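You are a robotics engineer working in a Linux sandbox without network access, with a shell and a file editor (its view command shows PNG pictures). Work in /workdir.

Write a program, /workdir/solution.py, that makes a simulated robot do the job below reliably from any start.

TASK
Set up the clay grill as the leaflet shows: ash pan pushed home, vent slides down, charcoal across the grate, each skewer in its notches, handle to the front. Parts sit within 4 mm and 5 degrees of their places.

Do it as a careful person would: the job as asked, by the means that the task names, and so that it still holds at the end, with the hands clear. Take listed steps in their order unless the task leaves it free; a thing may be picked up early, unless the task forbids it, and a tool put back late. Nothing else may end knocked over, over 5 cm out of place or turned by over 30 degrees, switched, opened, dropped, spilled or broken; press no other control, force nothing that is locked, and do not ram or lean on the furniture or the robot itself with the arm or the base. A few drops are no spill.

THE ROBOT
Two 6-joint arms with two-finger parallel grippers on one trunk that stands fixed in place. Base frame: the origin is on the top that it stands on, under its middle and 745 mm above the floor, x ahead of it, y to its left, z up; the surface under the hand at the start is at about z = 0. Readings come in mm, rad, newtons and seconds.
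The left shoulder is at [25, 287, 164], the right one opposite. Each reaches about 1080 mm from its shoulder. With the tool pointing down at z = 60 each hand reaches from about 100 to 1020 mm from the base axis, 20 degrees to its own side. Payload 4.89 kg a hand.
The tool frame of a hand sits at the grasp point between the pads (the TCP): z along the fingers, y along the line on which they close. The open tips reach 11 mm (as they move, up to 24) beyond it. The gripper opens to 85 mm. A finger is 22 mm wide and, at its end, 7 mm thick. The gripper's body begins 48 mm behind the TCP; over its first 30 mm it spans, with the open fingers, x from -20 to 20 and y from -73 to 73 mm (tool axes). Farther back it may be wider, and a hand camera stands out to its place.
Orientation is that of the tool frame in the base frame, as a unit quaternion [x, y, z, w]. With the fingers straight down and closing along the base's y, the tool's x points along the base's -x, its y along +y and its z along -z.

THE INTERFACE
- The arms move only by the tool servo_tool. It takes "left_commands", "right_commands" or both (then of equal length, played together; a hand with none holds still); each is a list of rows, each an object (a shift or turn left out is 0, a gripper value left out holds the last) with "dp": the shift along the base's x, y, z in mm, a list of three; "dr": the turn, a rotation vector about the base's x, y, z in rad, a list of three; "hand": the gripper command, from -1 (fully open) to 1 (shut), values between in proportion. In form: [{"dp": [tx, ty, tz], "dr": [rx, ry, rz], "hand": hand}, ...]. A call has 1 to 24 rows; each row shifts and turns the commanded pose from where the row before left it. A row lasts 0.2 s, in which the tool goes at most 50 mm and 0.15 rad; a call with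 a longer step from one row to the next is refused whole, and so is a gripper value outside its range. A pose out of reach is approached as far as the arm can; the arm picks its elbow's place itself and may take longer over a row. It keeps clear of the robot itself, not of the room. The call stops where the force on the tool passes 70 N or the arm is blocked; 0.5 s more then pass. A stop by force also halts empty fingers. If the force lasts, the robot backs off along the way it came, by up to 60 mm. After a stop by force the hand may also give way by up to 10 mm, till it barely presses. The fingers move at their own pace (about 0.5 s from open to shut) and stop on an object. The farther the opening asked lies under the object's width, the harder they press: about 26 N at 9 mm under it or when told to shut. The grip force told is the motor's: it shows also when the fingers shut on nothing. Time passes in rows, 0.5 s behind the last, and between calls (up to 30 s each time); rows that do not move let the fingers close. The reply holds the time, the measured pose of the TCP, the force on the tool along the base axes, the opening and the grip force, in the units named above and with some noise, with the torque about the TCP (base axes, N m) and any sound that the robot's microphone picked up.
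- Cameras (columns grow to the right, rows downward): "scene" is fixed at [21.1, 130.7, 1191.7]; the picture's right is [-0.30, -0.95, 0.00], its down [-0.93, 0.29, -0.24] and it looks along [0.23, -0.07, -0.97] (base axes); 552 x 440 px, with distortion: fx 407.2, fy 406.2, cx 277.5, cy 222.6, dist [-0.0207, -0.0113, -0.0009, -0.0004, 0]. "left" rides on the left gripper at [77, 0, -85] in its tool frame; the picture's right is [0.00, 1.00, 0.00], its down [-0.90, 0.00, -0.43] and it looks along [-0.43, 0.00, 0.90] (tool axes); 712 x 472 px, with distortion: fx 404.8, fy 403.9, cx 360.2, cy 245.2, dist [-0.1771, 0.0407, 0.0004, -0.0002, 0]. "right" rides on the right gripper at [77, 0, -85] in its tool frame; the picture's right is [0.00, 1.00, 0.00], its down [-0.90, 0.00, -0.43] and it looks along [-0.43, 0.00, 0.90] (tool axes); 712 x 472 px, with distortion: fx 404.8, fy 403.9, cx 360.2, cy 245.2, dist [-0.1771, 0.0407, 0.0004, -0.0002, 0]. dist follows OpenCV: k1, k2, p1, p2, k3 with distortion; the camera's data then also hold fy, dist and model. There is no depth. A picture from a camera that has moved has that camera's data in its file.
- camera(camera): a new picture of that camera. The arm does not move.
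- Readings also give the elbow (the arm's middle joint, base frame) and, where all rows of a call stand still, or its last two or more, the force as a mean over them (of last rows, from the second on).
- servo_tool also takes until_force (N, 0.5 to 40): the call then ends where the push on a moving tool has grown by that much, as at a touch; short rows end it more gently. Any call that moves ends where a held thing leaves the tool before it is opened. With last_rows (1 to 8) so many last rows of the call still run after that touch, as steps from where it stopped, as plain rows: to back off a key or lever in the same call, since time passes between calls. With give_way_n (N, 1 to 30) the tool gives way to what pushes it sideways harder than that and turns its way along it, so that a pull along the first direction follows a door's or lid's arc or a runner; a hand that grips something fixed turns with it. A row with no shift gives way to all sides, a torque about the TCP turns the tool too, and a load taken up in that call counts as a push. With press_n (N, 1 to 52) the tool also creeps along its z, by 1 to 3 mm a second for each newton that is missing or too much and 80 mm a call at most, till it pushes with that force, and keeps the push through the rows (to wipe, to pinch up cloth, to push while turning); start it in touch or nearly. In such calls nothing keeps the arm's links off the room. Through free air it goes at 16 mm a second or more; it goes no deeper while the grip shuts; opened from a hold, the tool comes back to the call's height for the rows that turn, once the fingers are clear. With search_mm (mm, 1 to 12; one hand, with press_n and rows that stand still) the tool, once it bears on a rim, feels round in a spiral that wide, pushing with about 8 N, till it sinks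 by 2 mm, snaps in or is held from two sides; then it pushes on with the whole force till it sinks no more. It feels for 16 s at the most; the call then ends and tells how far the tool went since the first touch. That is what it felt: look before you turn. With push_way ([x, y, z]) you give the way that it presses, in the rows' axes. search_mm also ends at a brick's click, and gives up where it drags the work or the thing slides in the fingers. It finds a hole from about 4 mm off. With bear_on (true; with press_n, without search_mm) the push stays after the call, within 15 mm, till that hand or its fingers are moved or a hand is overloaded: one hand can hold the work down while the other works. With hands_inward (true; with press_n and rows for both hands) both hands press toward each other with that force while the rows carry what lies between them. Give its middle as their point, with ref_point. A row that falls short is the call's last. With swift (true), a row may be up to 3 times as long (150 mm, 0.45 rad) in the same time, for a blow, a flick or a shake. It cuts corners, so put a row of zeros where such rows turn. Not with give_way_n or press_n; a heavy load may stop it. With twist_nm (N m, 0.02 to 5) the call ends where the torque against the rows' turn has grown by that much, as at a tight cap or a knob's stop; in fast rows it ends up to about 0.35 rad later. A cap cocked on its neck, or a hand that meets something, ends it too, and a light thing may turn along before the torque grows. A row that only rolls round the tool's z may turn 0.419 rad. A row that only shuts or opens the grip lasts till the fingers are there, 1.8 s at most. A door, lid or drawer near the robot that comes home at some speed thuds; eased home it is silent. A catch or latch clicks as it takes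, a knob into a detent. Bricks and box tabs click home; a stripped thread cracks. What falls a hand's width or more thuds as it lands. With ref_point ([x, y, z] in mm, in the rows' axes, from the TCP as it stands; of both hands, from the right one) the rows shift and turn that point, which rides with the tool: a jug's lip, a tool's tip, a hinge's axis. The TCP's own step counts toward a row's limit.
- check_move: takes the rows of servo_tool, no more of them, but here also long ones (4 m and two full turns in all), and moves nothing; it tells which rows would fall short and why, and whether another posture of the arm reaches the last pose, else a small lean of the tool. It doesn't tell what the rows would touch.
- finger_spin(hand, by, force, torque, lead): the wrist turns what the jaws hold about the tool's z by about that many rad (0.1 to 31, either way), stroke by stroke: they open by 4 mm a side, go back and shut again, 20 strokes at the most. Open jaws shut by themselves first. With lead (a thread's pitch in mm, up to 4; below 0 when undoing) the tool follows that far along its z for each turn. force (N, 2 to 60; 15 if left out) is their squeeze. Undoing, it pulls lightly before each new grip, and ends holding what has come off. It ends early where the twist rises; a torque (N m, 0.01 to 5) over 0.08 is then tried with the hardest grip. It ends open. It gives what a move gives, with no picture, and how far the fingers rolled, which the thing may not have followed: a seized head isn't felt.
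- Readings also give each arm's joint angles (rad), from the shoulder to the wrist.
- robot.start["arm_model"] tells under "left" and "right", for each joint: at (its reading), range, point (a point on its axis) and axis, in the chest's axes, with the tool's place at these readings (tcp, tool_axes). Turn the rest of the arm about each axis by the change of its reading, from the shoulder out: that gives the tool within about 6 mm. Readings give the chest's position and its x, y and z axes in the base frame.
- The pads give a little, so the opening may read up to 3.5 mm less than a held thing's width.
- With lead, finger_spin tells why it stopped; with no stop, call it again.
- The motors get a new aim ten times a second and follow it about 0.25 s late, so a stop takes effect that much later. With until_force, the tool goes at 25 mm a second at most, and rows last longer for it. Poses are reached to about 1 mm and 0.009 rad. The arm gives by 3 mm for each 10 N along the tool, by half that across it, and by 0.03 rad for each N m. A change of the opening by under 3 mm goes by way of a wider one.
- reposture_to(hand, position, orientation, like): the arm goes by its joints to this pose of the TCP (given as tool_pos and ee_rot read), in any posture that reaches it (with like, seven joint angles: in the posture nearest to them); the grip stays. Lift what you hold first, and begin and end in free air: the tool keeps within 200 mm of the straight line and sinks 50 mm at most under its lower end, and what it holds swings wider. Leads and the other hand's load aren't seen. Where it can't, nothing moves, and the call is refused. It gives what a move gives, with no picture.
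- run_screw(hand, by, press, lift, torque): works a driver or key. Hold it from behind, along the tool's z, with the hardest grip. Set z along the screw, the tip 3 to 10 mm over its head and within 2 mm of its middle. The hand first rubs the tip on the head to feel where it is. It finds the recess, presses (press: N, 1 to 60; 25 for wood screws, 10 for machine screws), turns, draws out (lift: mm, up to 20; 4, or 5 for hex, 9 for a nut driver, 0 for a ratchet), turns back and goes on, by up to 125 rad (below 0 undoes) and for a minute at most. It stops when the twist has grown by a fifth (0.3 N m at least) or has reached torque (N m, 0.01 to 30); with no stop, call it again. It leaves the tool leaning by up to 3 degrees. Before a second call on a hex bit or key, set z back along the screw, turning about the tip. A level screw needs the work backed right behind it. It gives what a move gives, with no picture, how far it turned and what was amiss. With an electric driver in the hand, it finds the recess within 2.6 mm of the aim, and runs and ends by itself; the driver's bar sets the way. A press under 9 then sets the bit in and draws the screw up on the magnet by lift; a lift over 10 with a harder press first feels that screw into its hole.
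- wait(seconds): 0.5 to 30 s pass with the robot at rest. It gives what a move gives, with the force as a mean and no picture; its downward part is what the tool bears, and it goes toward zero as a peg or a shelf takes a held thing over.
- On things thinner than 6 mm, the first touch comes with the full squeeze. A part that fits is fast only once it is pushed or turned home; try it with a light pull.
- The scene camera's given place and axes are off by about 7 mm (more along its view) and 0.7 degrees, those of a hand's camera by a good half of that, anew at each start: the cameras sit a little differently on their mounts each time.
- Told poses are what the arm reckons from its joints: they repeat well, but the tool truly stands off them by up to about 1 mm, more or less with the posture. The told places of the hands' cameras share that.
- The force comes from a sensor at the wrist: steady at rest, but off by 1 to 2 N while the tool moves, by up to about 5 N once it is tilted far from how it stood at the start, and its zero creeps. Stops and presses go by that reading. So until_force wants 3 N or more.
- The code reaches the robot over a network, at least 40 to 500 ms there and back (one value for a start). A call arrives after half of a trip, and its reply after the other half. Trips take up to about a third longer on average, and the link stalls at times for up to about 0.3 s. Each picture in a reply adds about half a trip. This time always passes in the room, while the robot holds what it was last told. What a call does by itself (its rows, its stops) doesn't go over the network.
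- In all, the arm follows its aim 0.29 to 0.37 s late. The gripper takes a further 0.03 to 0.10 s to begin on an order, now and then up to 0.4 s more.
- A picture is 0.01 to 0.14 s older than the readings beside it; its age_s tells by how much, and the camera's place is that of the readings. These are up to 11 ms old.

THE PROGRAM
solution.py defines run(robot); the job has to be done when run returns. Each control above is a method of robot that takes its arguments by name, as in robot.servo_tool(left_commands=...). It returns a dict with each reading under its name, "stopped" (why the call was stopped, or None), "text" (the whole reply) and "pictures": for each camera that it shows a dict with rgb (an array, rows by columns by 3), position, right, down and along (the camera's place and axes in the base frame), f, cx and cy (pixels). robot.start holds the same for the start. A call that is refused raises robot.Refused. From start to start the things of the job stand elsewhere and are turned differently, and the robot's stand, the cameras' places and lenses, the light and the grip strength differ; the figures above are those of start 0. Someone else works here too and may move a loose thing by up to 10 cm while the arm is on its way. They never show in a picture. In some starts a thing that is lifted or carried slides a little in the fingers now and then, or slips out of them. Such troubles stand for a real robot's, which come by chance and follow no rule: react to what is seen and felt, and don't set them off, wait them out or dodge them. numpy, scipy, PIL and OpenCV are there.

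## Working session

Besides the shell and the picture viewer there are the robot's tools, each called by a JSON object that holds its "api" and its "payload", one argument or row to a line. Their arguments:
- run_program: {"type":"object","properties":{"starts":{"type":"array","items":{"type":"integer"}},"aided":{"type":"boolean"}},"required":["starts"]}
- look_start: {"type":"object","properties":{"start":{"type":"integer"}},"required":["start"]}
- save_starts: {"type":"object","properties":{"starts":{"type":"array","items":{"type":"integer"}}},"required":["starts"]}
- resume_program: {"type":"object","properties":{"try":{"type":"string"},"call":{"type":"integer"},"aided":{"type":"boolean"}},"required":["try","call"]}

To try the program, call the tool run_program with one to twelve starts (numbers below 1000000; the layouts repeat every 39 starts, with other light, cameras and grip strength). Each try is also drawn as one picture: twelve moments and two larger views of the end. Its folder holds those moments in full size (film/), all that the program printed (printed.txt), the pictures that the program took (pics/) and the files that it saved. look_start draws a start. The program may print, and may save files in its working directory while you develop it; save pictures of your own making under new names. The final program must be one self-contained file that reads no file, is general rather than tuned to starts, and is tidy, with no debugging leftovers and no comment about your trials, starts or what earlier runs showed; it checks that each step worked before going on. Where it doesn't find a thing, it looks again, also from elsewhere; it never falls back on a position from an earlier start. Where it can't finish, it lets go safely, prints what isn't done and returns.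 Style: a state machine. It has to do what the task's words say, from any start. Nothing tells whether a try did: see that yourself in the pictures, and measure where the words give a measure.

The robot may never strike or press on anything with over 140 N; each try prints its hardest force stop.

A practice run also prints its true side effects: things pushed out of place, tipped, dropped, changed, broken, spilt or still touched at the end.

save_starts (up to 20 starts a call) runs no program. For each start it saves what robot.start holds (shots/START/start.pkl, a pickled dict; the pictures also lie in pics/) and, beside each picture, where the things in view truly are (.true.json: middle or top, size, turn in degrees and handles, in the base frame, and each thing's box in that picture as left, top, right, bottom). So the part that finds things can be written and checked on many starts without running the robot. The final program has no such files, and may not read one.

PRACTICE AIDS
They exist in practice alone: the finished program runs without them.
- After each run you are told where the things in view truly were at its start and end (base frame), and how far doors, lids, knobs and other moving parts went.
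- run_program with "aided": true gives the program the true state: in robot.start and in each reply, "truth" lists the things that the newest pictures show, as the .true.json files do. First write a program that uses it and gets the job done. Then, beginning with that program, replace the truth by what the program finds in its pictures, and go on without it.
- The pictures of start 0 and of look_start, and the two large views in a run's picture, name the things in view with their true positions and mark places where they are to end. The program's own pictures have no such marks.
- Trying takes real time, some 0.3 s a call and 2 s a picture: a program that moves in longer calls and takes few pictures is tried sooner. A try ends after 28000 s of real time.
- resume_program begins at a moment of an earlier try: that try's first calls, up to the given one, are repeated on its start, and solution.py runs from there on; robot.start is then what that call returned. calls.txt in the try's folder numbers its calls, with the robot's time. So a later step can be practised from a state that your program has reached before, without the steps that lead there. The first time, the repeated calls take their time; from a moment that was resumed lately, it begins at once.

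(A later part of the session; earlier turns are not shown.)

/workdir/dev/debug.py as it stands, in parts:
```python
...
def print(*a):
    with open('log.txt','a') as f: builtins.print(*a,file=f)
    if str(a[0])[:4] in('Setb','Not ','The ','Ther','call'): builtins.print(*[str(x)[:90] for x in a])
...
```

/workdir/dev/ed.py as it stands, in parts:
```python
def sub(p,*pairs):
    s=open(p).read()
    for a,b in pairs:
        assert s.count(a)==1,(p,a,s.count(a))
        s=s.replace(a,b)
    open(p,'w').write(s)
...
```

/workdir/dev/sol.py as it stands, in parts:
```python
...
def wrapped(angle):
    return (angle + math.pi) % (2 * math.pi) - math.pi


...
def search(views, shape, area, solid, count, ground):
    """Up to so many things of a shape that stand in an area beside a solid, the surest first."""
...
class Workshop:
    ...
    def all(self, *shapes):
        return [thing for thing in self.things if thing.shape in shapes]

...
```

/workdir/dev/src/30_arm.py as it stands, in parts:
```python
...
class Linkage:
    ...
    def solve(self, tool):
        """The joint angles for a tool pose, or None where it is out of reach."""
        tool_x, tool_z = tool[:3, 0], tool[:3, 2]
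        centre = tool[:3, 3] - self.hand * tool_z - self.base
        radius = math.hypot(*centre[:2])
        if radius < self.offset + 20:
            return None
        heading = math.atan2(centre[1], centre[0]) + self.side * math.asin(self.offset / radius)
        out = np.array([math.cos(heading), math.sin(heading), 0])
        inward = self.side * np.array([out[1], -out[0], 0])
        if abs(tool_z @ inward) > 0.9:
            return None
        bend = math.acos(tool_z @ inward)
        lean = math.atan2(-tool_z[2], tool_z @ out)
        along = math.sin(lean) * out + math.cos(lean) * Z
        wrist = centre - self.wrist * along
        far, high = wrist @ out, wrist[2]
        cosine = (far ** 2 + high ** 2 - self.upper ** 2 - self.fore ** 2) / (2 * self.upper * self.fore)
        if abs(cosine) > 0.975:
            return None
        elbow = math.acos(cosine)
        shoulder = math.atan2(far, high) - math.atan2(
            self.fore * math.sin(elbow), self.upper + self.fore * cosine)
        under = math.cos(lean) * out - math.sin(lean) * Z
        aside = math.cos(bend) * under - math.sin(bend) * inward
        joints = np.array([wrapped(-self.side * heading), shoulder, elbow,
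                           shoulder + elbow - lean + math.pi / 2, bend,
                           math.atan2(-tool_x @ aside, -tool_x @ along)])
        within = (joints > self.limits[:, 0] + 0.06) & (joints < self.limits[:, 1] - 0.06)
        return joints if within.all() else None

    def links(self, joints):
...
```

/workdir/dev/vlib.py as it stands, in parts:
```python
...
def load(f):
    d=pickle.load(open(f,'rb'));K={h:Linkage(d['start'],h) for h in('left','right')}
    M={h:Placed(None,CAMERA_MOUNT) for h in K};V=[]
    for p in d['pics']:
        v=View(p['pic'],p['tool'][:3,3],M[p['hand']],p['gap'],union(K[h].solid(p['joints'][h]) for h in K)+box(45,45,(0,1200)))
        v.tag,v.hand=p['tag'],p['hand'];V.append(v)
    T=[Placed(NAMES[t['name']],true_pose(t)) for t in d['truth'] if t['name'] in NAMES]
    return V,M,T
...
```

```bash
cd /workdir; cat dev/src/70_job.py dev/debug.py dev/ed.py
```

```text
# -------------------------------------------------------------------------- the state machine

PARTS = Counter([FRAME, PAN, GRATE, LOG, LOG, LOG, BAR, BAR, DISH, *SKEWERS, SLIDE, SLIDE])
SURVEY = [(520, 30), (230, 30), (230, 330), (520, 330)], [(520, -570), (230, -570), (230, -270), (520, -270)]
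HELD_FAST = np.array([0.8, 0.5, 0.2, 0.15 * DEG, 0.25 * DEG, 0.4 * DEG])
HELD_SLID = np.array([3.5, 0.8, 3.5, 0.4 * DEG, 4.5 * DEG, 1.0 * DEG])
SLIPS = [turn(Y, tip * DEG) @ shift(z=sink) for tip in (0, -9, 9, -20, 20) for sink in (0, 7)]
JOLTS = [shift(x, y, z) for x, y in ((0, 0), (8, 0), (-8, 0), (0, 8), (0, -8)) for z in (0, 9)]
PROBES = (0, 0), (0, 0), (1.3, 0), (-1.3, 0), (0, 1.3), (0, -1.3)
PATIENCE = 20


def survey_spots(middle, height):
    """For each hand, the spots from above which a camera at a height sees its side of the grill."""
    rows = np.arange(220, 700, 0.55 * height)
    return [[(x, middle + side * far) for far in np.arange(0.3 * height, 560, 0.6 * height) for x in rows]
            for side in (1, -1)]


class Job:
    """Each state is a method that does one thing, checks it and returns the next state."""

    def __init__(self, robot):
        self.robot = robot
        self.shop = Workshop(robot)
        self.planner = Planner(self.shop)
        self.views, self.leads = [], []
        self.plan, self.tries, self.setbacks = None, 0, 0

    def run(self):
        state = self.survey
        while state:
            try:
                state = state()
            except (Setback, self.robot.Refused) as trouble:
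                print("Setback:", trouble)
                self.setbacks += 1
                state = self.recover if self.setbacks < PATIENCE and state != self.finish else (
                    None if state == self.finish else self.finish)
        undone = [goal.name for goal in GOALS if goal.name not in self.shop.seated]
        print("Not done: " + ", ".join(undone) if undone else "The grill is set up.")

    def survey(self):
        """Pictures the whole table from above."""
        self.views = self.shop.survey(SURVEY)
        return self.find_grill

    def views_of(self, hand):
        return [view for view in self.views if view.mount is hand.mount]

    def find_grill(self):
        """Finds the two tall things, so that the hands can come lower."""
        shop = self.shop
        for hand in shop.hands:
            calibrate_by_pads(self.views_of(hand))
        shop.things = []
        area = WHOLE_TABLE
        for shape in (GRILL, LEAFLET):
            found = likely_places(self.views, shape, area, shop.solid(), 1)
            if not found:
                raise Setback(f"the {shape.name} is not to be seen")
            shop.things.append(Placed(shape, found[0][1]))
            x, y = found[0][1][:2, 3]
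            area = (x - 150, x + 450), (y - 550, y + 600)
        shop.fence()
        return self.calibrate

    def calibrate(self):
        """Learns how each camera sits on its hand, from close views of the grill's rim."""
        shop = self.shop
        grill = shop.all(GRILL)[0]
        for hand in shop.hands[::-1]:
            top, close = grill.pose[:3, 3] + 115 * Z, []
            for heading, height in ((-1.3, 240), (0, 190), (1.3, 240)):
                way = np.array([math.cos(heading), math.sin(heading), 0])
                poses = [station(top - 40 * way + (height + more) * Z, top + 45 * way, heading) for more in (0, 60)]
                close += shop.look_from(hand, poses)
            if calibrate_by_grill(self.views_of(hand) + close, grill) < 0.7:
                raise Setback("the grill is not where it was seen")
        return self.find_front

    def find_front(self):
        """Tells the grill's front from its back by the seal over the slot."""
        shop = self.shop
        grill = shop.all(GRILL)[0]
        if grill.pose[0, 1] < 0:
            grill.pose = grill.pose @ turn(Z, math.pi)
        seal = moved(grill.pose, (41, -67.5, 79))
        front = front_shown(self.views, grill.pose)
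        for hand in shop.hands:
            if front is None:
                front = front_shown(shop.look_at(hand, seal, 260 * Z - 130 * grill.pose[:3, 1]), grill.pose)
        if front is None:
            raise Setback("the grill's near side is not to be seen")
        if not front:
            grill.pose = grill.pose @ turn(Z, math.pi)
        shop.grill = grill
        return self.find_parts

    def missing(self):
        return PARTS - Counter(thing.shape for thing in self.shop.things)

    def searches(self):
        """Ever more views in which to look for parts, each with its area."""
        shop = self.shop
        middle = shop.grill.pose[1, 3]
        table = (0, 820), (middle - 640, middle + 600)
        views, leads, self.views, self.leads = self.views, self.leads, [], []
        for x, y, _ in leads[::-1]:
            for offset in ((0, 0, 380), (110, 0, 300), (-110, 0, 300)):
                yield shop.look_near((x, y, 0), offset), ((x - 220, x + 220), (y - 220, y + 220))
        for height in (480, 400, 330):
            views = views or shop.survey(survey_spots(middle, height), height)
            yield views, table
            for view in views:
                x, y, _ = view.eye()
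                yield [view], ((x - 260, x + 260), (max(y - 340, table[1][0]), min(y + 340, table[1][1])))
            views = []

    def find_parts(self):
        """Looks for the parts whose place isn't known, until each is found."""
        searches = self.searches()
        while set(self.missing()) - {DISH}:
            views, area = next(searches, (None, None))
            if views is None:
                print("Not to be seen: " + ", ".join(shape.name for shape in self.missing()))
                return self.finish
            for shape, count in self.missing().items() if views else ():
                self.shop.find(views, shape, area, count)
        self.shop.fence()
        return self.choose

    def choose(self):
        """Plans the next move toward the leaflet's first open step."""
        goal = next((goal for goal in GOALS if goal.name not in self.shop.seated), None)
        if goal is None:
            return self.finish
        self.plan, self.tries = self.planner.next_move(goal), 0
        if self.plan is None:
            print(f"There is no way to bring the {goal.name} to its place.")
            return self.finish
        return self.approach

    def approach(self):
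        """Brings the hand before the thing and measures it anew, from afar and from close by."""
        shop, (_, thing, hand, grip, _, poses) = self.shop, self.plan
        hand.set_gap(FULL_GAP)
        solid, views = shop.solid(thing), []
        spread = spread_of(2.5, 100 / thing.shape.radius + 0.3, 0.3)
        for distance in (STANDOFF + 0.7 * thing.shape.radius, STANDOFF):
            if not views and shop.reach(hand, backed(thing.pose @ grip.tool, distance), poses):
                views.append(shop.look(hand))
        if not views:
            raise Setback(f"there is no way to the {thing.shape.name}")
        self.measure(views, thing, solid, spread)
        hand.set_gap(grip.opening)
        hand.move([backed(thing.pose @ grip.tool, 34)])
        views.append(shop.look(hand))
        self.measure(views, thing, solid, spread / 2)
        return self.grip

    def measure(self, views, thing, solid, spread):
        locate(views, thing, solid, spread)
        share, seen = support(views[-1:], thing, solid)
        if seen > 20 and share < 0.55:
            self.lose(thing)
            raise Setback(f"the {thing.shape.name} is not where it was seen")

    def lose(self, thing):
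        self.leads.append(thing.pose[:3, 3])
        self.shop.things.remove(thing)

    def grip(self):
        """Takes hold of the thing and lifts it clear."""
        shop, (_, thing, hand, grip, *_) = self.shop, self.plan
        tool = thing.pose @ grip.tool
        hand.move([backed(tool, 28), tool], step=5, until_force=7)
        hand.set_gap(0)
        if not holds(hand.gap, grip):
            self.lose(thing)
            raise Setback(f"the fingers read {hand.gap} mm on the {thing.shape.name}")
        hand.load = Placed(thing.shape, inverse(grip.tool), held=True)
        shop.things.remove(thing)
        if thing.shape is PAN and shop.grill.solid().gap(thing.balls()) < 0:
            self.withdraw()
        else:
            hand.move([lifted(tool, hand.load.balls(), shop.room())], step=10)
        return self.carry

    def entry(self):
        """The tool poses that take the held part along its entry."""
        hand, goal = self.plan.hand, self.plan.goal
        return [pose @ inverse(hand.load.pose) for pose in entry_poses(goal, self.shop.base(goal))]

    def withdraw(self):
        """Takes the held part back along its entry, from where it has got to."""
        hand, entry = self.plan.hand, self.entry()
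        way = [pose for pair in zip(entry, entry[1:]) for pose in straight(*pair, 6)[:-1]]
        passed = np.argmin([apart(pose, hand.pose)[0] for pose in way])
        hand.move(way[:max(passed, 1)][::-1], step=12)

    def carry(self):
        if not self.shop.reach(self.plan.hand, self.entry()[0], self.entry()):
            raise Setback(f"there is no way to carry the {self.plan.goal.shape.name}")
        return self.align

    def align(self):
        """Measures the part in the hand and the grill under it, until the part stands true before its entry."""
        shop, (_, thing, hand, grip, goal, _) = self.shop, self.plan
        for _ in range(3):
            views, believed = [shop.look(hand)], hand.load.pose
            starts = [slip @ believed for slip in SLIPS]
            if refit(views, hand.load, shop.solid(), HELD_FAST, HELD_SLID, starts).share < 0.6:
                hand.load.pose = believed
                if goal.name:
                    raise Setback(f"the {thing.shape.name} is not seen in the hand")
            if not goal.name:
                break
            shop.follow_grill(views, 0.6, hand.load.solid().at(hand.pose))
            held = grip._replace(tool=inverse(hand.load.pose))
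            if place_room(hand.arm, shop.room(), MAST, held, goal, shop.base(goal))[0] < -3:
                raise Setback(f"the {thing.shape.name} has slid too far in the fingers")
            distance, angle = apart(hand.aim, self.entry()[0])
            hand.move(self.entry()[:1], step=8, spin=0.05)
            if distance < 2.5 and angle < 2 * DEG:
                break
        return self.seat

    def seat(self):
        """Moves the part along its entry until it meets something, which should be its place."""
        hand, goal = self.plan.hand, self.plan.goal
        probe = shift(*self.shop.base(goal)[:3, :2] @ PROBES[self.tries])
        *way, home = [probe @ pose for pose in self.entry()]
        inward = unit(home[:3, 3] - way[-1][:3, 3])
        near = shift(*-(goal.short + 6) * inward) @ home
        if not hand.follow([*way, near], step=4, until_force=goal.push):
            hand.follow([shift(*3.5 * inward) @ home], step=1.5, until_force=goal.push)
        if not holds(hand.gap, self.plan.grip):
            raise Setback(f"the {goal.shape.name} has left the fingers")
        short = (home[:3, 3] - hand.pose[:3, 3]) @ inward
        if short < goal.short or not goal.name:
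            return self.release
        self.tries += 1
        self.withdraw()
        if self.tries == len(PROBES):
            raise Setback(f"the {goal.shape.name} stays {short:.0f} mm short of its place")
        return self.align

    def release(self):
        """Lets go of the part and draws the hand back."""
        shop, (_, thing, hand, grip, goal, _) = self.shop, self.plan
        thing.pose = shop.base(goal) @ goal.place
        hand.load = None
        shop.things.append(thing)
        hand.set_gap(release_gap(grip))
        hand.move([backed(hand.aim, 25)], step=8)
        hand.move([backed(hand.aim, STANDOFF - 25)])
        hand.set_gap(FULL_GAP)
        return self.verify if goal.name else self.choose

    def verify(self):
        """Looks from two sides whether the part sits in its place; else it counts as loose again."""
        shop, (_, thing, hand, _, goal, _) = self.shop, self.plan
        views = [shop.look(hand)]
        views += shop.look_at(hand, thing.pose[:3, 3], shop.grill.pose[:3, :3] @ goal.seen_from)
        shop.follow_grill(views, 3)
        self.judge(views, thing, goal)
        shop.seated[goal.name] = thing
        return self.choose

    def judge(self, views, thing, goal):
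        """Measures a part that should be at a goal, and raises a setback where it is not."""
        shop = self.shop
        thing.pose = place = shop.base(goal) @ goal.place
        starts = [jolt @ place for jolt in JOLTS]
        near, far = spread_of(1.2, 1, 0.3, 0.2), spread_of(3, 3, 3, 2)
        if refit(views, thing, shop.solid(thing), near, far, starts).share < 0.6:
            self.lose(thing)
            raise Setback(f"the {goal.name} is not seen in its place")
        step, spin = difference(place, thing.pose)
        if math.hypot(*step[:2]) > 3.2 or abs(step[2]) > 3.5 or np.linalg.norm(spin) > 4 * DEG:
            raise Setback(f"the {goal.name} lies {np.linalg.norm(step):.0f} mm and "
                          f"{np.linalg.norm(spin) / DEG:.0f} degrees off its place")

    def recover(self):
        """After a setback: sets down what a hand still holds, or frees the hand and looks again."""
        shop = self.shop
        reply = self.robot.wait(seconds=0.5)
        for hand in shop.hands:
            hand.read(reply)
            hand.aim = hand.pose
        if not shop.grill:
            return self.survey
        if self.plan:
            self.planner.shun(self.plan)
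            hand, grip = self.plan.hand, self.plan.grip
            if hand.load and holds(hand.gap, grip):
                plan, self.tries = self.planner.set_down(self.plan), 0
                self.plan = plan or self.plan
                return self.carry if plan else self.let_go
            if hand.load:
                self.leads.append((hand.pose @ hand.load.pose)[:3, 3])
                hand.load = None
            if hand.gap < release_gap(grip):
                hand.set_gap(release_gap(grip))
            if hand.pose[2, 3] < 180:
                hand.follow([backed(hand.aim)], step=15)
            hand.set_gap(FULL_GAP)
        self.plan = None
        return self.find_parts

    def let_go(self):
        """Lowers what a hand holds until it rests on something, and opens the fingers."""
        hand = self.plan.hand
        if hand.load:
            lowest = moved(hand.pose @ hand.load.pose, hand.load.shape.balls[:, :3])[:, 2].min()
            hand.follow([shift(z=-lowest - 3) @ hand.aim], step=4, until_force=4)
            hand.set_gap(release_gap(self.plan.grip))
            self.leads.append((hand.pose @ hand.load.pose)[:3, 3])
            hand.load = None
        return self.recover

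    def finish(self):
        """Lets go of what is held and takes both hands out of the way."""
        shop = self.shop
        if any(hand.load for hand in shop.hands):
            self.let_go()
            self.recover()
        for hand in shop.hands:
            any(shop.park(hand, joints) for joints in shop.parks(hand))
        return None


def run(robot):
    Job(robot).run()


# ---- development hooks
import pickle, time as _time
np.set_printoptions(precision=1, suppress=True, linewidth=170)
import builtins
def print(*a):
    with open('log.txt','a') as f: builtins.print(*a,file=f)
    if str(a[0])[:4] in('Setb','Not ','The ','Ther','call'): builtins.print(*[str(x)[:90] for x in a])
_N={'clay grill':GRILL,'ash pan':PAN,'fire grate':GRATE,'charcoal log':LOG,'rim frame':FRAME,'notched bar':BAR,'vent slide':SLIDE,'dumpling skewer':DUMPLING,'leek skewer':LEEK,'meatball skewer':MEATBALL,'square dish':DISH,'leaflet':LEAFLET}
_D=dict(job=None,state='',n=0,calls=0,t=0.0,truth=[])
def _true(shape,pose):
    c=moved(pose,np.array(shape.solid.edges()).reshape(-1,3));mid=(np.array(shape.solid.edges()).reshape(-1,3));mid=moved(pose,(mid.min(0)+mid.max(0))/2)
    T=[t for t in _D['truth'] if _N.get(t['name']) is shape]
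    if not T: return ''
    t=min(T,key=lambda t:np.linalg.norm(mid-t['centre']))
    dy=(yaw_of(pose)/DEG-t['yaw']+180/len(shape.turns))%(360/len(shape.turns))-180/len(shape.turns)
    return f"vs truth {mid-t['centre']} yaw {dy:.1f} tilt {math.degrees(math.acos(min(1,pose[2,2]))):.1f}/{t['tilt']}"
def _where(r,h):
    j=_D['job']
    try:
        T=shift(*r[h+'_tool_pos']);T[:3,:3]=Rotation.from_quat(r[h+'_ee_rot']).as_matrix()
        d,r2=difference(j.plan.goal.place,inverse(j.shop.base(j.plan.goal))@T@j.plan.hand.load.pose);return f'{d} {r2/DEG}'
    except Exception: return ''
_seen=[]
def _watch():
    j=_D['job'];first=not _seen
    for t in _D['truth']:
        if t['name'] in _N and not any(n==t['name'] and np.linalg.norm(np.subtract(c,t['centre']))<3.5 for n,c in _seen):
            _seen.append((t['name'],t['centre']))
            if sum(n==t['name'] for n,c in _seen)>{'charcoal log':3,'vent slide':2,'notched bar':2}.get(t['name'],1) and not(j.plan and j.plan.thing.shape is _N[t['name']] and _D['state'] in('align','verify')):
                print('   MOVED',_D['state'],t['name'],t['centre'],t['yaw'],'tilt',t['tilt'])
class _Robot:
    def __init__(s,r): s.r=r;s.start=r.start;s.Refused=r.Refused
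    def __getattr__(s,k):
        f=getattr(s.r,k)
        def g(**a):
            r=f(**a);_D['calls']+=1;_D['t']=r.get('time',_D['t'])
            if k=='camera': _D['truth']=r.get('truth') or [];_D['pic']=r['pictures'][a['camera']];_watch()
            elif r.get('stopped') or 'sound' in r['text'].lower():
                h='left' if 'left_commands' in a else 'right'
                print('      stop:',(r.get('stopped') or '').replace('the force on the tool changed by as much as was asked; the commanded pose now lies on the row\'s line, as far along as the tool got','touch'),np.array(r[h+'_wrist_force']),'at',_where(r,h),[l for l in r['text'].split('\n') if 'sound' in l.lower()])
            return r
        return g
_look=Workshop.look
def _look2(shop,hand):
    v=_look(shop,hand);_D['n']+=1;v.n=_D['n']
    pic=dict(_D['pic']);pic['rgb']=cv2.imencode('.png',pic['rgb'])[1]
    idx=lambda t:(t.shape.name,t.pose.copy(),t.held)
    pickle.dump(dict(pic=pic,hand=hand.name,tool=hand.pose,gap=hand.gap,mount=hand.mount.pose,arms=(v.arms.poses,v.arms.halves),truth=_D['truth'],state=_D['state'],
        things=[idx(t) for t in shop.things+[h.load for h in shop.hands if h.load]]),open(f'v{v.n:03}.pkl','wb'))
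    return v
Workshop.look=_look2
_depth=[0]
def _logged(f):
    def g(views,thing,solid,spread,*a):
        before=thing.pose.copy();_depth[0]+=1;s=f(views,thing,solid,spread,*a);_depth[0]-=1
        if not _depth[0] and _D['state'] not in('find_parts','find_lost') and thing.shape is not PADS:
            d,r=difference(before,thing.pose);P=views[-1].tool@thing.pose if thing.held else thing.pose
            print(f"    fit v{[v.n for v in views]} {thing.shape.name}{' held' if thing.held else ''} s={s.share:.2f} last={np.array(support(views[-1:],thing,solid)).round(2).tolist()} d={d} r={r/DEG}",_true(thing.shape,P))
        return s
    return g
locate=_logged(locate);refit=_logged(refit)
def _wrap(name):
    f=getattr(Job,name)
    def g(job):
        known=[id(t) for t in job.shop.things];_D['state']=name;t0=_time.process_time();r=f(job);p=job.plan
        if name=='choose' and r==job.approach:
            z=p.grip.tool[:3,2];print(f"[{_D['calls']} t={_D['t']:.0f}] PLAN {p.thing.shape.name} at {p.thing.pose[:3,3]} -> {p.goal.name or p.goal.place[:2,3]} {p.hand.name} lean {math.degrees(math.acos(-z[2])):.0f} x {p.grip.tool[:3,0]} open {p.grip.opening} cost {p.cost:.1f} cpu {_time.process_time()-t0:.1f}")
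        if name=='grip': print('    gap',p.hand.gap)
        if name=='seat' and r==job.release:
            B=job.shop.base(p.goal);d,r2=difference(p.goal.place,inverse(B)@p.hand.pose@p.hand.load.pose);print('    seated off',d,r2/DEG,'force',p.hand.force,'tries',job.tries)
        if name=='seat' and r!=job.release: print('    not seated, try',job.tries)
        if name=='verify' and p.goal.name:
            d,r2=difference(p.goal.place,inverse(job.shop.grill.pose)@p.thing.pose);print('    VERIFY',p.goal.name,d,r2/DEG)
        if name=='find_parts': print('   found',[(t.shape.name[:6],*t.pose[:2,3].round().astype(int).tolist(),round(yaw_of(t.pose)/DEG)) for t in job.shop.things if id(t) not in known],f'cpu {_time.process_time()-t0:.1f}')
        return r
    setattr(Job,name,g)
for _n in 'survey find_grill calibrate find_front find_parts find_lost choose approach grip carry align seat release verify recover let_go review finish'.split():
    if hasattr(Job,_n): _wrap(_n)
def run(robot):
    _D['job']=Job(_Robot(robot));_D['job'].run();print('calls',_D['calls'],'pics',_D['n'],'time',_D['t'],'cpu',_time.process_time())
def sub(p,*pairs):
    s=open(p).read()
    for a,b in pairs:
        assert s.count(a)==1,(p,a,s.count(a))
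        s=s.replace(a,b)
    open(p,'w').write(s)
def between(p,a,b,new):
    s=open(p).read();i=s.index(a);j=s.index(b,i) if b else len(s)
    open(p,'w').write(s[:i]+new+s[j:])
```

```bash
cd /workdir/dev; cat rlib.py pl.py sim.py l1.py q1.py q2.py; ls ../runs | tail -30
```

```text
from vlib import *
SH={s.name:s for s in NAMES.values()}
def rview(run,n):
    f=glob.glob(f'/workdir/runs/{run}/v{n:03}.pkl')[0];d=pickle.load(open(f,'rb'))
    pic=dict(d['pic']);pic['rgb']=cv2.imdecode(pic['rgb'],1)
    v=View(pic,d['tool'][:3,3],Placed(None,d['mount']),d['gap'],Solid(*d['arms']));v.d=d;v.hand=d['hand'];v.n=n
    v.things=[Placed(SH[a],b,c) for a,b,c in d['things']]
    v.truth=[Placed(NAMES[t['name']],true_pose(t)) for t in d['truth'] if t['name'] in NAMES]
    return v
def montage(ims,cols,out='/workdir/dev/a.png'):
    while len(ims)%cols: ims.append(np.zeros_like(ims[0]))
    cv2.imwrite(out,np.vstack([np.hstack(ims[i:i+cols]) for i in range(0,len(ims),cols)]))
if __name__=='__main__':
    run=sys.argv[1];mode=sys.argv[2];ns=list(map(int,sys.argv[3:]));ims=[]
    for n in ns:
        v=rview(run,n);im=overlay(v,[t for t in {'t':v.truth,'b':v.things,'n':[]}[mode] if t.shape is not LEAFLET],1.0 if len(ns)<7 else 0.7)
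        cv2.putText(im,f"{n} {v.d['state']} {v.hand}",(5,20),0,0.6,(0,255,255),2);ims.append(im)
    montage(ims,1 if len(ns)==1 else 2 if len(ns)<7 else 3)
def survey_views(run,upto=14):
    V=[rview(run,n) for n in range(1,upto+1)];M={}
    for n in range(upto+1,60):
        d=pickle.load(open(f'/workdir/runs/{run}/v{n:03}.pkl','rb'));M.setdefault(d['hand'],Placed(None,d['mount']))
        if len(M)==2: break
    for v in V: v.mount=M.get(v.hand,v.mount)
    return V
from sim import *
from rlib import rview,glob
def job_from(run,n=None):
    n=n or len(glob.glob(f'/workdir/runs/{run}/v*.pkl'));v=rview(run,n);k=int(run.split('start')[1])%39
    r=Fake(pickle.load(open(f'/workdir/shots/{k}/start.pkl','rb')));job=Job(r);r.job=job;shop=job.shop
    shop.things=[t for t in v.things if not t.held];shop.grill=shop.all(GRILL)[0];shop.fence()
    for g in GOALS:
        for t in shop.all(g.shape):
            if math.dist(t.pose[:3,3],(shop.grill.pose@g.place)[:3,3])<8: shop.seated[g.name]=t
    return job
def why(arm,solid,tool,gaps,other=None):
    j=arm.solve(tool)
    if j is None: return 'noIK'
    sh,up,fo,wr=arm.balls(j);hand=moved_balls(tool,np.vstack([hand_balls(g) for g in gaps]));bulk=hand[hand[:,3]>5];links=np.r_[up,fo,wr]
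    d=dict(h_up=ball_gap(bulk,up)-38,h_sh=ball_gap(bulk,sh)-20,wr=ball_gap(wr,np.r_[sh,up])-36,room=solid.gap(hand),links=solid.gap(links)-10)
    if other is not None: d['other']=ball_gap(np.r_[links,bulk],other)-45
    k=min(d,key=d.get);return f'{k}:{d[k]:.0f}'
if __name__=='__main__':
  for run in sys.argv[1:]:
    job=job_from(run);shop=job.shop;goal=next(g for g in GOALS if g.name not in shop.seated)
    for t in shop.loose(goal.shape):
        print(run,goal.name,t.pose[:3,3],yaw_of(t.pose)/DEG)
        for hand in shop.hands:
            o=shop.other(hand);rows=Counter()
            for g in GRIPS[t.shape]:
                room,poses=pick_room(hand.arm,shop.room(t),t,g)
                if room>1.5:
                    w=max((min((why(hand.arm,Solid(),p,[85],o.balls(J)) for p in (poses[0],*poses[-2:])),key=lambda s:float(s.split(':')[1])) for J in PARKS),key=lambda s:float(s.split(':')[1]))
                    rows['ok '+w+' wait=%d'%job.planner.can_wait(hand,poses)]+=1
                else: rows['/'.join(why(hand.arm,shop.room(t),p,[g.opening]) for p in(poses[0],poses[-1]))]+=1
            print('  ',hand.name,dict(rows))
    print('  plan',job.planner.next_move(goal) is not None)
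def with_arms(run,n):
    job=job_from(run,n);v=rview(run,n);shop=job.shop;r=job.robot
    for i,h in enumerate(shop.hands):
        if h.name==v.hand: J=h.arm.solve(v.d['tool'])
        else:
            from scipy.optimize import least_squares
            J=min((least_squares(lambda j:(h.arm.solid(j).poses[:,:3,3]-v.arms.poses[8*i:8*i+8,:3,3]).ravel(),p) for p in PARKS),key=lambda s:s.cost).x
        r.J[h.name]=J;r.P[h.name]=h.arm.tool(J);h.read(r.reply());h.aim=h.pose
    return job
def terms(hand,other,tool):
    j=hand.arm.solve(tool);sh,up,fo,wr=hand.arm.balls(j);H=moved_balls(tool,hand_balls(85.0));bulk=H[H[:,3]>5];links=np.r_[up,fo,wr]
    return j.round(2),tool[:3,3].round(),np.round([ball_gap(bulk,up),ball_gap(bulk,sh),ball_gap(wr,np.r_[sh,up]),ball_gap(np.r_[links,bulk],other.balls(other.joints)),MAST.gap(np.r_[links,bulk],200)])
"""planning-level simulation: python3 sim.py [-v] N.."""
import sol
from p1 import *
class Fake:
    class Refused(Exception): pass
    def __init__(s,start):
        s.start=start;s.K={h:Linkage(start,h) for h in('left','right')};s.rows=0
        s.P={h:Hand(s,h).pose for h in s.K};s.gap={h:85.0 for h in s.K};s.J={h:joint_angles(start,h) for h in s.K}
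    def reply(s,stop=None):
        r={'stopped':stop,'text':''}
        for h in s.K:
            r[h+'_tool_pos']=s.P[h][:3,3];r[h+'_ee_rot']=Rotation.from_matrix(s.P[h][:3,:3]).as_quat();r[h+'_finger_gap']=s.gap[h]
            r[h+'_joint angles']=np.insert(s.J[h],2,0);r[h+'_wrist_force']=[0,0,0]
        return r
    def wait(s,**k): return s.reply()
    def check_move(s,**k): return s.reply()
    def servo_tool(s,left_commands=None,right_commands=None,**k):
        h='left' if left_commands else 'right'
        for row in left_commands or right_commands:
            s.rows+=1
            if 'hand' in row:
                g=42.5*(1-row['hand']);s.gap[h]=g if g>0.5 else s.job.plan.grip.width
            if 'dp' in row:
                P=turn(row['dr'],1)@s.P[h];P[:3,3]=s.P[h][:3,3]+row['dp'];J=s.K[h].solve(P)
                if J is None or np.abs(J-s.J[h]).max()>0.9: return s.reply('fell short (sim)')
                s.P[h]=P;s.J[h]=J
        return s.reply()
def desc(p):
    z=p.grip.tool[:3,2]
    return f'{p.hand.name[0]}{round(math.degrees(math.acos(-z[2])))}/{p.cost:.0f}'
def simulate(n,out,edit=None):
    shop0=shop_for(n);r=Fake(shop0.robot.start);job=Job(r);r.job=job;shop=job.shop
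    shop.things=shop0.things;shop.fence();g=shop.all(GRILL)[0]
    if abs(wrapped(yaw_of(g.pose)+math.pi/2))>1.5 and not hasattr(Job,'turn_grill'): g.pose=g.pose@turn(Z,math.pi)
    if edit: edit(shop)
    sol.locate=sol.refit=sol.support=lambda *a:Support(1.0,100);sol.calibrate_by_grill=lambda *a:1.0
    Workshop.look=lambda s,h:type('V',(),dict(mount=h.mount))()
    sol.print=lambda *a:out.append('<'+' '.join(map(str,a))+'>')
    job.views=shop.survey(SURVEY);job.calibrate();shop.grill=g
    for s in set(job.missing()): PARTS[s]-=job.missing()[s]
    if not hasattr(Job,'_choose'): Job._choose=Job.choose
    def choose(j):
        r=Job._choose(j);p=j.plan
        if r==j.approach: out.append(p.goal.name.split()[-1][:3]+':'+desc(p) if p.goal.name else f'[{p.thing.shape.name.split()[-1]} {desc(p)} ->{p.goal.place[:2,3].round()}]')
        return r
    Job.choose=choose
    job.survey=job.choose
    job.run();return job
if __name__=='__main__':
  P0=PARTS.copy()
  for n in map(int,sys.argv[1:]):
    out=[];t0=time.time();PARTS.clear();PARTS.update(P0);job=simulate(n,out)
    print(n,round(time.time()-t0),job.robot.rows,' '.join(out).replace('<The grill is set up.>','OK'),flush=True)
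from rlib import *
for run in sys.argv[1:]:
    V=survey_views(run);v=rview(run,15);L=[t for t in v.things if t.shape is LEAFLET][0]
    T=[t for w in V for t in w.truth if t.shape is LEAFLET][0];e0=err(L,T);S=union(t.solid() for t in v.things if t.shape is GRILL);P=L.pose
    fine_fit([(V,L,S)],{L:spread_of(3,1)},(6,4,2.5,1.6));e1=err(L,T);s1=support(V,L,S)
    L.pose=P;sheet=[e for x in (210,199) for e in loop([(-x, -96.5, 1.5), (x, -96.5, 1.5), (x, 94.5, 264), (-x, 94.5, 264)])[(x<210)::1+(x<210)]]
    L.shape=Shape('l',LEAFLET.solid,None,sheet,outline=0,spacing=6)
    s=locate(V,L,S,spread_of(3,1));print(run,e0[[0,1,5]],e1[[0,1,5]],np.round(s1.share,2),err(L,T)[[0,1,5]],np.round(s,2))
from pl import *
job=with_arms('018_start3',34);shop=job.shop
print([(h.name,h.joints.round(2),h.pose[:3,3].round()) for h in shop.hands])
job.choose();p=job.plan;print(p.thing.pose[:3,3],p.hand.name)
mv=Hand.move
def move(h,path,**k):
    print('leg',h.name,len(path))
    for P in path[::2]+path[-1:]: print('    ',*terms(h,shop.other(h),P))
    mv(h,path,**k)
Hand.move=move
shop.reach(p.hand,backed(p.thing.pose@p.grip.tool,STANDOFF+0.7*p.thing.shape.radius),p.poses)
from pl import *
job=with_arms('018_start37',81);shop=job.shop;r=job.robot
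L,R=shop.hands
t=Placed(LEEK,standing(560,-333.9,120*DEG,11));shop.things.append(t)
print([(h.name,h.joints.round(2),h.pose[:3,3].round()) for h in shop.hands],L.arm.limits.round(2).tolist())
for z in (-25,0,20,45): print(z,L.arm.solve(shift(z=z)@L.pose))
print(terms(L,R,L.pose))
013_start1
013_start15
013_start18
013_start4
014_start1
014_start15
014_start18
015_start0
015_start15
015_start18
015_start5
016_start15
016_start18
016_start5
017_start19
017_start2
017_start21
017_start3
017_start35
017_start37
017_start6
017_start8
018_start0
018_start19
018_start2
018_start3
018_start35
018_start37
018_start38
018_start6
```

View /workdir/start0/pics/000_scene.png

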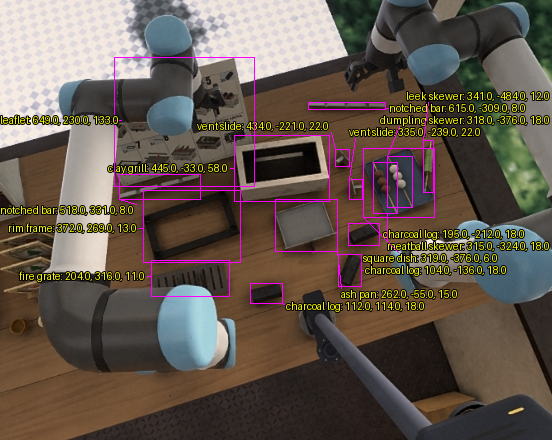

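```bash
cd /workdir/runs; python3 - <<'E'
import re,glob,collections,numpy as np
G=collections.defaultdict(list);F=[]
for f in sorted(glob.glob('01[678]_*/log.txt')):
    cur=None
    for l in open(f):
        m=re.search(r'PLAN (.*?) at',l)
        if m: cur=m.group(1)
        m=re.match(r'\s+gap ([\d.]+)',l)
        if m: G[cur].append(float(m.group(1)))
        m=re.search(r'fit v(\[.*?\]) (grill|rim frame) s=([\d.]+) last=\[([\d.]+), ([\d.]+)\]',l)
        if m and f[:3]=='018': F.append((float(m.group(3)),float(m.group(5)),m.group(2),cur,f[:11],m.group(1)))
for k,v in G.items(): print(k,len(v),min(v),np.median(v),max(v))
for x in sorted(F)[:40]:
    if x[1]>25: print(x)
E
grep -h MOVED 01[5678]_*/log.txt | awk '{print $2,$3,$4}' | sort | uniq -c | sort -rn | head -30
```

```text
ash pan 21 7.9 7.9 8.2
rim frame 12 21.6 22.0 22.1
notched bar 26 0.0 12.0 12.1
dumpling skewer 12 3.1 3.2 3.6
leek skewer 11 2.9 3.2 3.2
meatball skewer 9 3.1 3.2 3.2
vent slide 25 9.9 10.1 10.1
grate 12 69.8 70.0 70.0
log 40 35.6 40.9 40.9
(0.31, 181.0, 'grill', 'ash pan', '018_start0/', '[27, 28]')
(0.33, 172.0, 'grill', 'ash pan', '018_start0/', '[35, 36]')
(0.5, 116.0, 'grill', 'grate', '018_start35', '[32]')
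(0.57, 116.0, 'grill', 'grate', '018_start6/', '[33]')
(0.57, 117.0, 'grill', 'grate', '018_start2/', '[32]')
(0.58, 127.0, 'grill', 'grate', '018_start3/', '[32]')
(0.62, 80.0, 'rim frame', 'notched bar', '018_start35', '[64]')
(0.65, 127.0, 'grill', 'grate', '018_start19', '[34]')
(0.66, 176.0, 'grill', 'log', '018_start37', '[48]')
(0.7, 96.0, 'rim frame', 'notched bar', '018_start37', '[71]')
(0.7, 194.0, 'grill', 'log', '018_start19', '[50]')
(0.71, 174.0, 'rim frame', 'dumpling skewer', '018_start2/', '[67]')
(0.71, 340.0, 'grill', 'ash pan', '018_start38', '[20, 21]')
(0.72, 186.0, 'grill', 'log', '018_start35', '[42]')
(0.75, 120.46, 'grill', 'vent slide', '018_start3/', '[23, 24]')
(0.76, 185.0, 'grill', 'grate', '018_start19', '[33]')
(0.76, 291.0, 'grill', 'ash pan', '018_start19', '[18, 19]')
(0.77, 164.0, 'grill', 'log', '018_start38', '[39]')
(0.77, 194.0, 'grill', 'ash pan', '018_start6/', '[19, 20]')
(0.77, 228.0, 'grill', 'log', '018_start19', '[51]')
(0.78, 171.0, 'rim frame', 'leek skewer', '018_start3/', '[74]')
(0.79, 115.0, 'grill', 'vent slide', '018_start3/', '[22]')
      6 approach charcoal log
      5 align clay grill
      2 find_parts charcoal log
      1 verify leaflet [696.0,
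      1 verify leaflet [625.0,
      1 verify leaflet [618.0,
      1 verify fire grate
      1 find_parts vent slide
      1 find_parts rim frame
      1 find_parts leaflet [629.0,
      1 find_parts clay grill
      1 find_parts ash pan
      1 approach vent slide
      1 approach leek skewer
      1 approach dumpling skewer
      1 approach ash pan
      1 align leaflet [694.0,
      1 align leaflet [633.0,
```

```bash
cd /workdir/dev; cat p1.py | head -40; cat vlib.py
```

```text
from vlib import *
class R: pass
def shop_for(n):
    r=R();r.start=pickle.load(open(f'../shots/{n}/start.pkl','rb'))
    import json
    T={}
    for f in glob.glob(f'../shots/{n}/pics/*.true.json'):
        d=json.load(open(f))
        for t in (d if isinstance(d,list) else d['things']):
            if t['name'] in NAMES and not (t['name']=='leaflet' and t['centre'][1]>420): T[(t['name'],tuple(t['centre']))]=t
    shop=Workshop(r);shop.things=[Placed(NAMES[t['name']],true_pose(t)) for t in T.values()];shop.fence()
    return shop
if __name__=='__main__':
  for n in map(int,sys.argv[1:]):
    shop=shop_for(n);g=shop.all(GRILL)[0];seated=[g]
    for goal in GOALS:
        th=[t for t in shop.all(goal.shape) if t not in seated]
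        if not th: continue
        t=th[0];solid=shop.room(t);loose=union(x.solid() for x in shop.things if x not in seated and x is not t)
        t0=time.time();out=[]
        for h in shop.hands:
            A=[(pick_room(h.arm,solid,t,gr)[0],max(place_room(h.arm,solid,loose,gr,goal._replace(place=goal.place@sp),g.pose)[0] for sp in t.shape.turns),gr.final) for gr in GRIPS[t.shape]]
            A=np.array(A);F=A[A[:,2]>0]
            out.append(f'{h.name[0]} pick {(A[:,0]>1.5).sum():2}/{(F[:,0]>1.5).sum():2} {A[:,0].max():5.1f} place {(F[:,1]>0).sum():2} {F[:,1].max():5.1f} both {((F[:,0]>1.5)&(F[:,1]>0)).sum():2}')
        print(n,goal.name.ljust(17),len(GRIPS[t.shape]),' | '.join(out),round(time.time()-t0,1))
        t.pose=g.pose@goal.place;seated.append(t)
import pickle,glob,time,sys
from sol import *
np.set_printoptions(precision=2,suppress=True,linewidth=170)
NAMES={'clay grill':GRILL,'ash pan':PAN,'fire grate':GRATE,'charcoal log':LOG,'rim frame':FRAME,'notched bar':BAR,'vent slide':SLIDE,'dumpling skewer':DUMPLING,'leek skewer':LEEK,'meatball skewer':MEATBALL,'square dish':DISH,'leaflet':LEAFLET}
def true_pose(t):
    s=NAMES[t['name']];P=standing(*t['centre'][:2],t['yaw']*DEG,t['foot_top_z'][0]+s.height)
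    return P@shift(y=16.5) if 'skewer' in t['name'] else P
def load(f):
    d=pickle.load(open(f,'rb'));K={h:Linkage(d['start'],h) for h in('left','right')}
    M={h:Placed(None,CAMERA_MOUNT) for h in K};V=[]
    for p in d['pics']:
        v=View(p['pic'],p['tool'][:3,3],M[p['hand']],p['gap'],union(K[h].solid(p['joints'][h]) for h in K)+box(45,45,(0,1200)))
        v.tag,v.hand=p['tag'],p['hand'];V.append(v)
    T=[Placed(NAMES[t['name']],true_pose(t)) for t in d['truth'] if t['name'] in NAMES]
    return V,M,T
def overlay(v,things,sc=1.0,crop=None,gamma=0.7):
    im=v.rgb[:,:,::-1];im=(255*(im/np.percentile(im,99.5)).clip(0,1)**gamma).astype(np.uint8);im=cv2.resize(im,None,fx=sc,fy=sc,interpolation=cv2.INTER_CUBIC)
    for t in things:
        for tr in traces([v],t,union(o.solid() for o in things if o is not t and not o.held)):
            m,trust=tr.nearest(np.zeros(len(tr.weights)),1.3)
            for u,k in zip((tr.pixels+0.5)*sc-0.5,trust): cv2.circle(im,(int(round(u[0])),int(round(u[1]))),1 if sc>1.4 else 0,(0,255,0) if k>0.35 else (0,0,255),-1)
    im=im[::-1,::-1]
    if crop: im=im[int(crop[1]*sc):int(crop[3]*sc),int(crop[0]*sc):int(crop[2]*sc)]
    return im.copy()
def err(t,ref):
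    best=None
    for S in t.shape.turns:
        d,r=difference(ref.pose,t.pose@S)
        if best is None or np.linalg.norm(r)<np.linalg.norm(best[1]): best=(d,r)
    return np.r_[best[0],best[1]/DEG]
def calibrate(V,M,g0):
    G={}
    for h in M:
        W=[v for v in V if v.hand==h];pads=Placed(PADS,np.eye(4),True)
        rough_fit(W[:3],pads,Solid(),np.array([2.5,2.5,3,0,0,0]));M[h].correct(np.r_[-pads.pose[:3,3],0,0,0]);pads.pose=np.eye(4)
        g=Placed(GRILL,g0.pose);rough_fit(W,g,Solid(),spread_of(4,2))
        fine_fit([(W,g,Solid()),(W[-1:],pads,Solid())],{g:spread_of(5,2,0.3),M[h]:spread_of(3,.4,3,.4)},(4,2.5,1.6,1,1))
        G[h]=g
    return G
def edge_offsets(items,width=2.0,show=10):
    """items: (views,thing,solid); per straight edge (folded by symmetry) the offset in mm in the thing's frame"""
    acc={}
    for W,t,solid in items:
        for v in W:
            for tr in traces([v],t,solid,1e-9):
                m,k=tr.nearest(np.zeros(len(tr.weights)),width)
                S=tr.slopes[t][:,:3]@t.pose[:3,:3]
                for row,s,mi,ki,w in zip(tr.rows,S,m,k,tr.weights):
                    ax=np.abs(row[3:6]).argmax();p=row[:3].copy();sg=np.where(p<0,-1,1)
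                    if row[8]!=0: continue
                    if len(t.shape.turns)==1 and t.shape is not PADS:
                        sg[{PAN:1,SLIDE:0}.get(t.shape,1)]=1
                    if t.shape is PADS: sg[0]=sg[2]=1
                    p=p*sg;p[ax]=np.nan
                    acc.setdefault(tuple('.' if np.isnan(x) else round(float(x),1) for x in p),[]).append([*(s*sg),mi,ki*w,w])
    for key,A in sorted(acc.items(),key=lambda kv:-len(kv[1]))[:show]:
        A=np.array(A);S=A[:,:3].copy();S[:,key.index('.')]=0;w=A[:,4]
        x=np.zeros(3)
        for _ in range(5):
            ww=w/(1+((A[:,3]-S@x)/0.6)**2);x=np.linalg.solve(S.T@(S*ww[:,None])+np.eye(3)*3,S.T@(ww*A[:,3]))
        print('   ',key,len(A),'trust',round(w.sum()/A[:,5].sum(),2),'offset',x,'res',round(float(np.median(abs(A[:,3]-S@x))),2))
def load_old(files):
    M={h:Placed(None,CAMERA_MOUNT) for h in('left','right')};V=[];T={}
    for f,h in files:
        d=pickle.load(open(f,'rb'));s=d['state']
        v=View(d['pic'],s[h+'_tool_pos'],M[h],s[h+'_finger_gap'],Solid());v.tag=f.split('/')[-1][:-4];v.hand=h;V.append(v)
        for t in d['truth'] or []:
            if t['name'] in NAMES: T[(t['name'],tuple(t['centre']))]=Placed(NAMES[t['name']],true_pose(t))
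    return V,M,list(T.values())
```

```bash
cd /workdir; grep -H MOVED runs/01[5678]_*/log.txt | grep -v "start0/" | cut -c1-130; cp -r dev/src dev/src_018; cd dev; python3 - <<'E'
from ed import *
# --- soft limits
sub('src/30_arm.py',
('''        if radius < self.offset + 20:
            return None
''','''        if radius < self.offset + 10:
            return None
'''),
('''        if abs(tool_z @ inward) > 0.9:
            return None
        bend = math.acos(tool_z @ inward)
''','''        bend = math.acos(np.clip(tool_z @ inward, -1, 1))
'''),
('''        if abs(cosine) > 0.975:
''','''        if abs(cosine) > 1:
'''),
('''        joints = np.array([wrapped(-self.side * heading), shoulder, elbow,
                           shoulder + elbow - lean + math.pi / 2, bend,
                           math.atan2(-tool_x @ aside, -tool_x @ along)])
        within = (joints > self.limits[:, 0] + 0.06) & (joints < self.limits[:, 1] - 0.06)
        return joints if within.all() else None
''','''        return np.array([wrapped(-self.side * heading), shoulder, elbow,
                         shoulder + elbow - lean + math.pi / 2, bend,
                         math.atan2(-tool_x @ aside, -tool_x @ along)])

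    def slack(self, joints):
        """The least angle to the end of a joint's range, a stretched elbow or a stretched wrist."""
        return min((joints - self.limits[:, 0]).min() - 0.05, (self.limits[:, 1] - joints).min() - 0.05,
                   joints[2] - 0.25, joints[4] - 0.45, math.pi - 0.45 - joints[4])
'''))
E
python3 - <<'E'
import pickle
s=pickle.load(open('/workdir/shots/0/start.pkl','rb'))
print(s['arm_model']['left']['range'],s['arm_model']['right']['range'])
E
```

```text
runs/017_start19/log.txt:   MOVED verify leaflet [696.0, 282.0, 133.0] -90.0 tilt 0
runs/017_start35/log.txt:   MOVED find_parts vent slide [498.0, -141.0, 22.0] 107.0 tilt 0
runs/017_start35/log.txt:   MOVED approach vent slide [640.0, -143.0, 22.0] 90.0 tilt 0
runs/017_start37/log.txt:   MOVED approach charcoal log [562.0, -214.0, 18.0] 30.0 tilt 0
runs/017_start37/log.txt:   MOVED approach charcoal log [161.0, -314.0, 18.0] 89.0 tilt 0
runs/018_start19/log.txt:   MOVED approach charcoal log [239.0, -280.0, 18.0] -30.0 tilt 0
runs/018_start19/log.txt:   MOVED find_parts charcoal log [309.0, -286.0, 18.0] 166.0 tilt 120
runs/018_start19/log.txt:   MOVED approach dumpling skewer [437.0, -305.0, 18.0] -91.0 tilt 45
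runs/018_start19/log.txt:   MOVED find_parts charcoal log [505.0, 103.0, 82.0] -110.0 tilt 120
runs/018_start19/log.txt:   MOVED find_parts rim frame [416.0, 338.0, 13.0] -90.0 tilt 0
runs/018_start2/log.txt:   MOVED approach leek skewer [575.0, -451.0, 11.0] 120.0 tilt 0
runs/018_start37/log.txt:   MOVED approach charcoal log [602.0, 27.0, 18.0] 120.0 tilt 0
runs/018_start37/log.txt:   MOVED approach charcoal log [279.0, -174.0, 18.0] 90.0 tilt 0
runs/018_start38/log.txt:   MOVED approach ash pan [279.0, -214.0, 15.0] -120.0 tilt 0
runs/018_start38/log.txt:   MOVED align leaflet [694.0, 4.0, 133.0] -91.0 tilt 0
runs/018_start6/log.txt:   MOVED verify fire grate [411.0, -72.0, 69.0] -90.0 tilt 0
runs/018_start6/log.txt:   MOVED approach charcoal log [279.0, -300.0, 18.0] -90.0 tilt 0
[[-2.96706, 2.96706], [-1.65806, 1.95477], [0.0, 0.0], [0.03491, 2.86234], [-1.15192, 4.76475], [-2.96706, 2.96706], [-3.05433, 3.05433]] [[-2.96706, 2.96706], [-1.65806, 1.95477], [0.0, 0.0], [0.03491, 2.86234], [-1.15192, 4.76475], [-2.96706, 2.96706], [-3.05433, 3.05433]]
```

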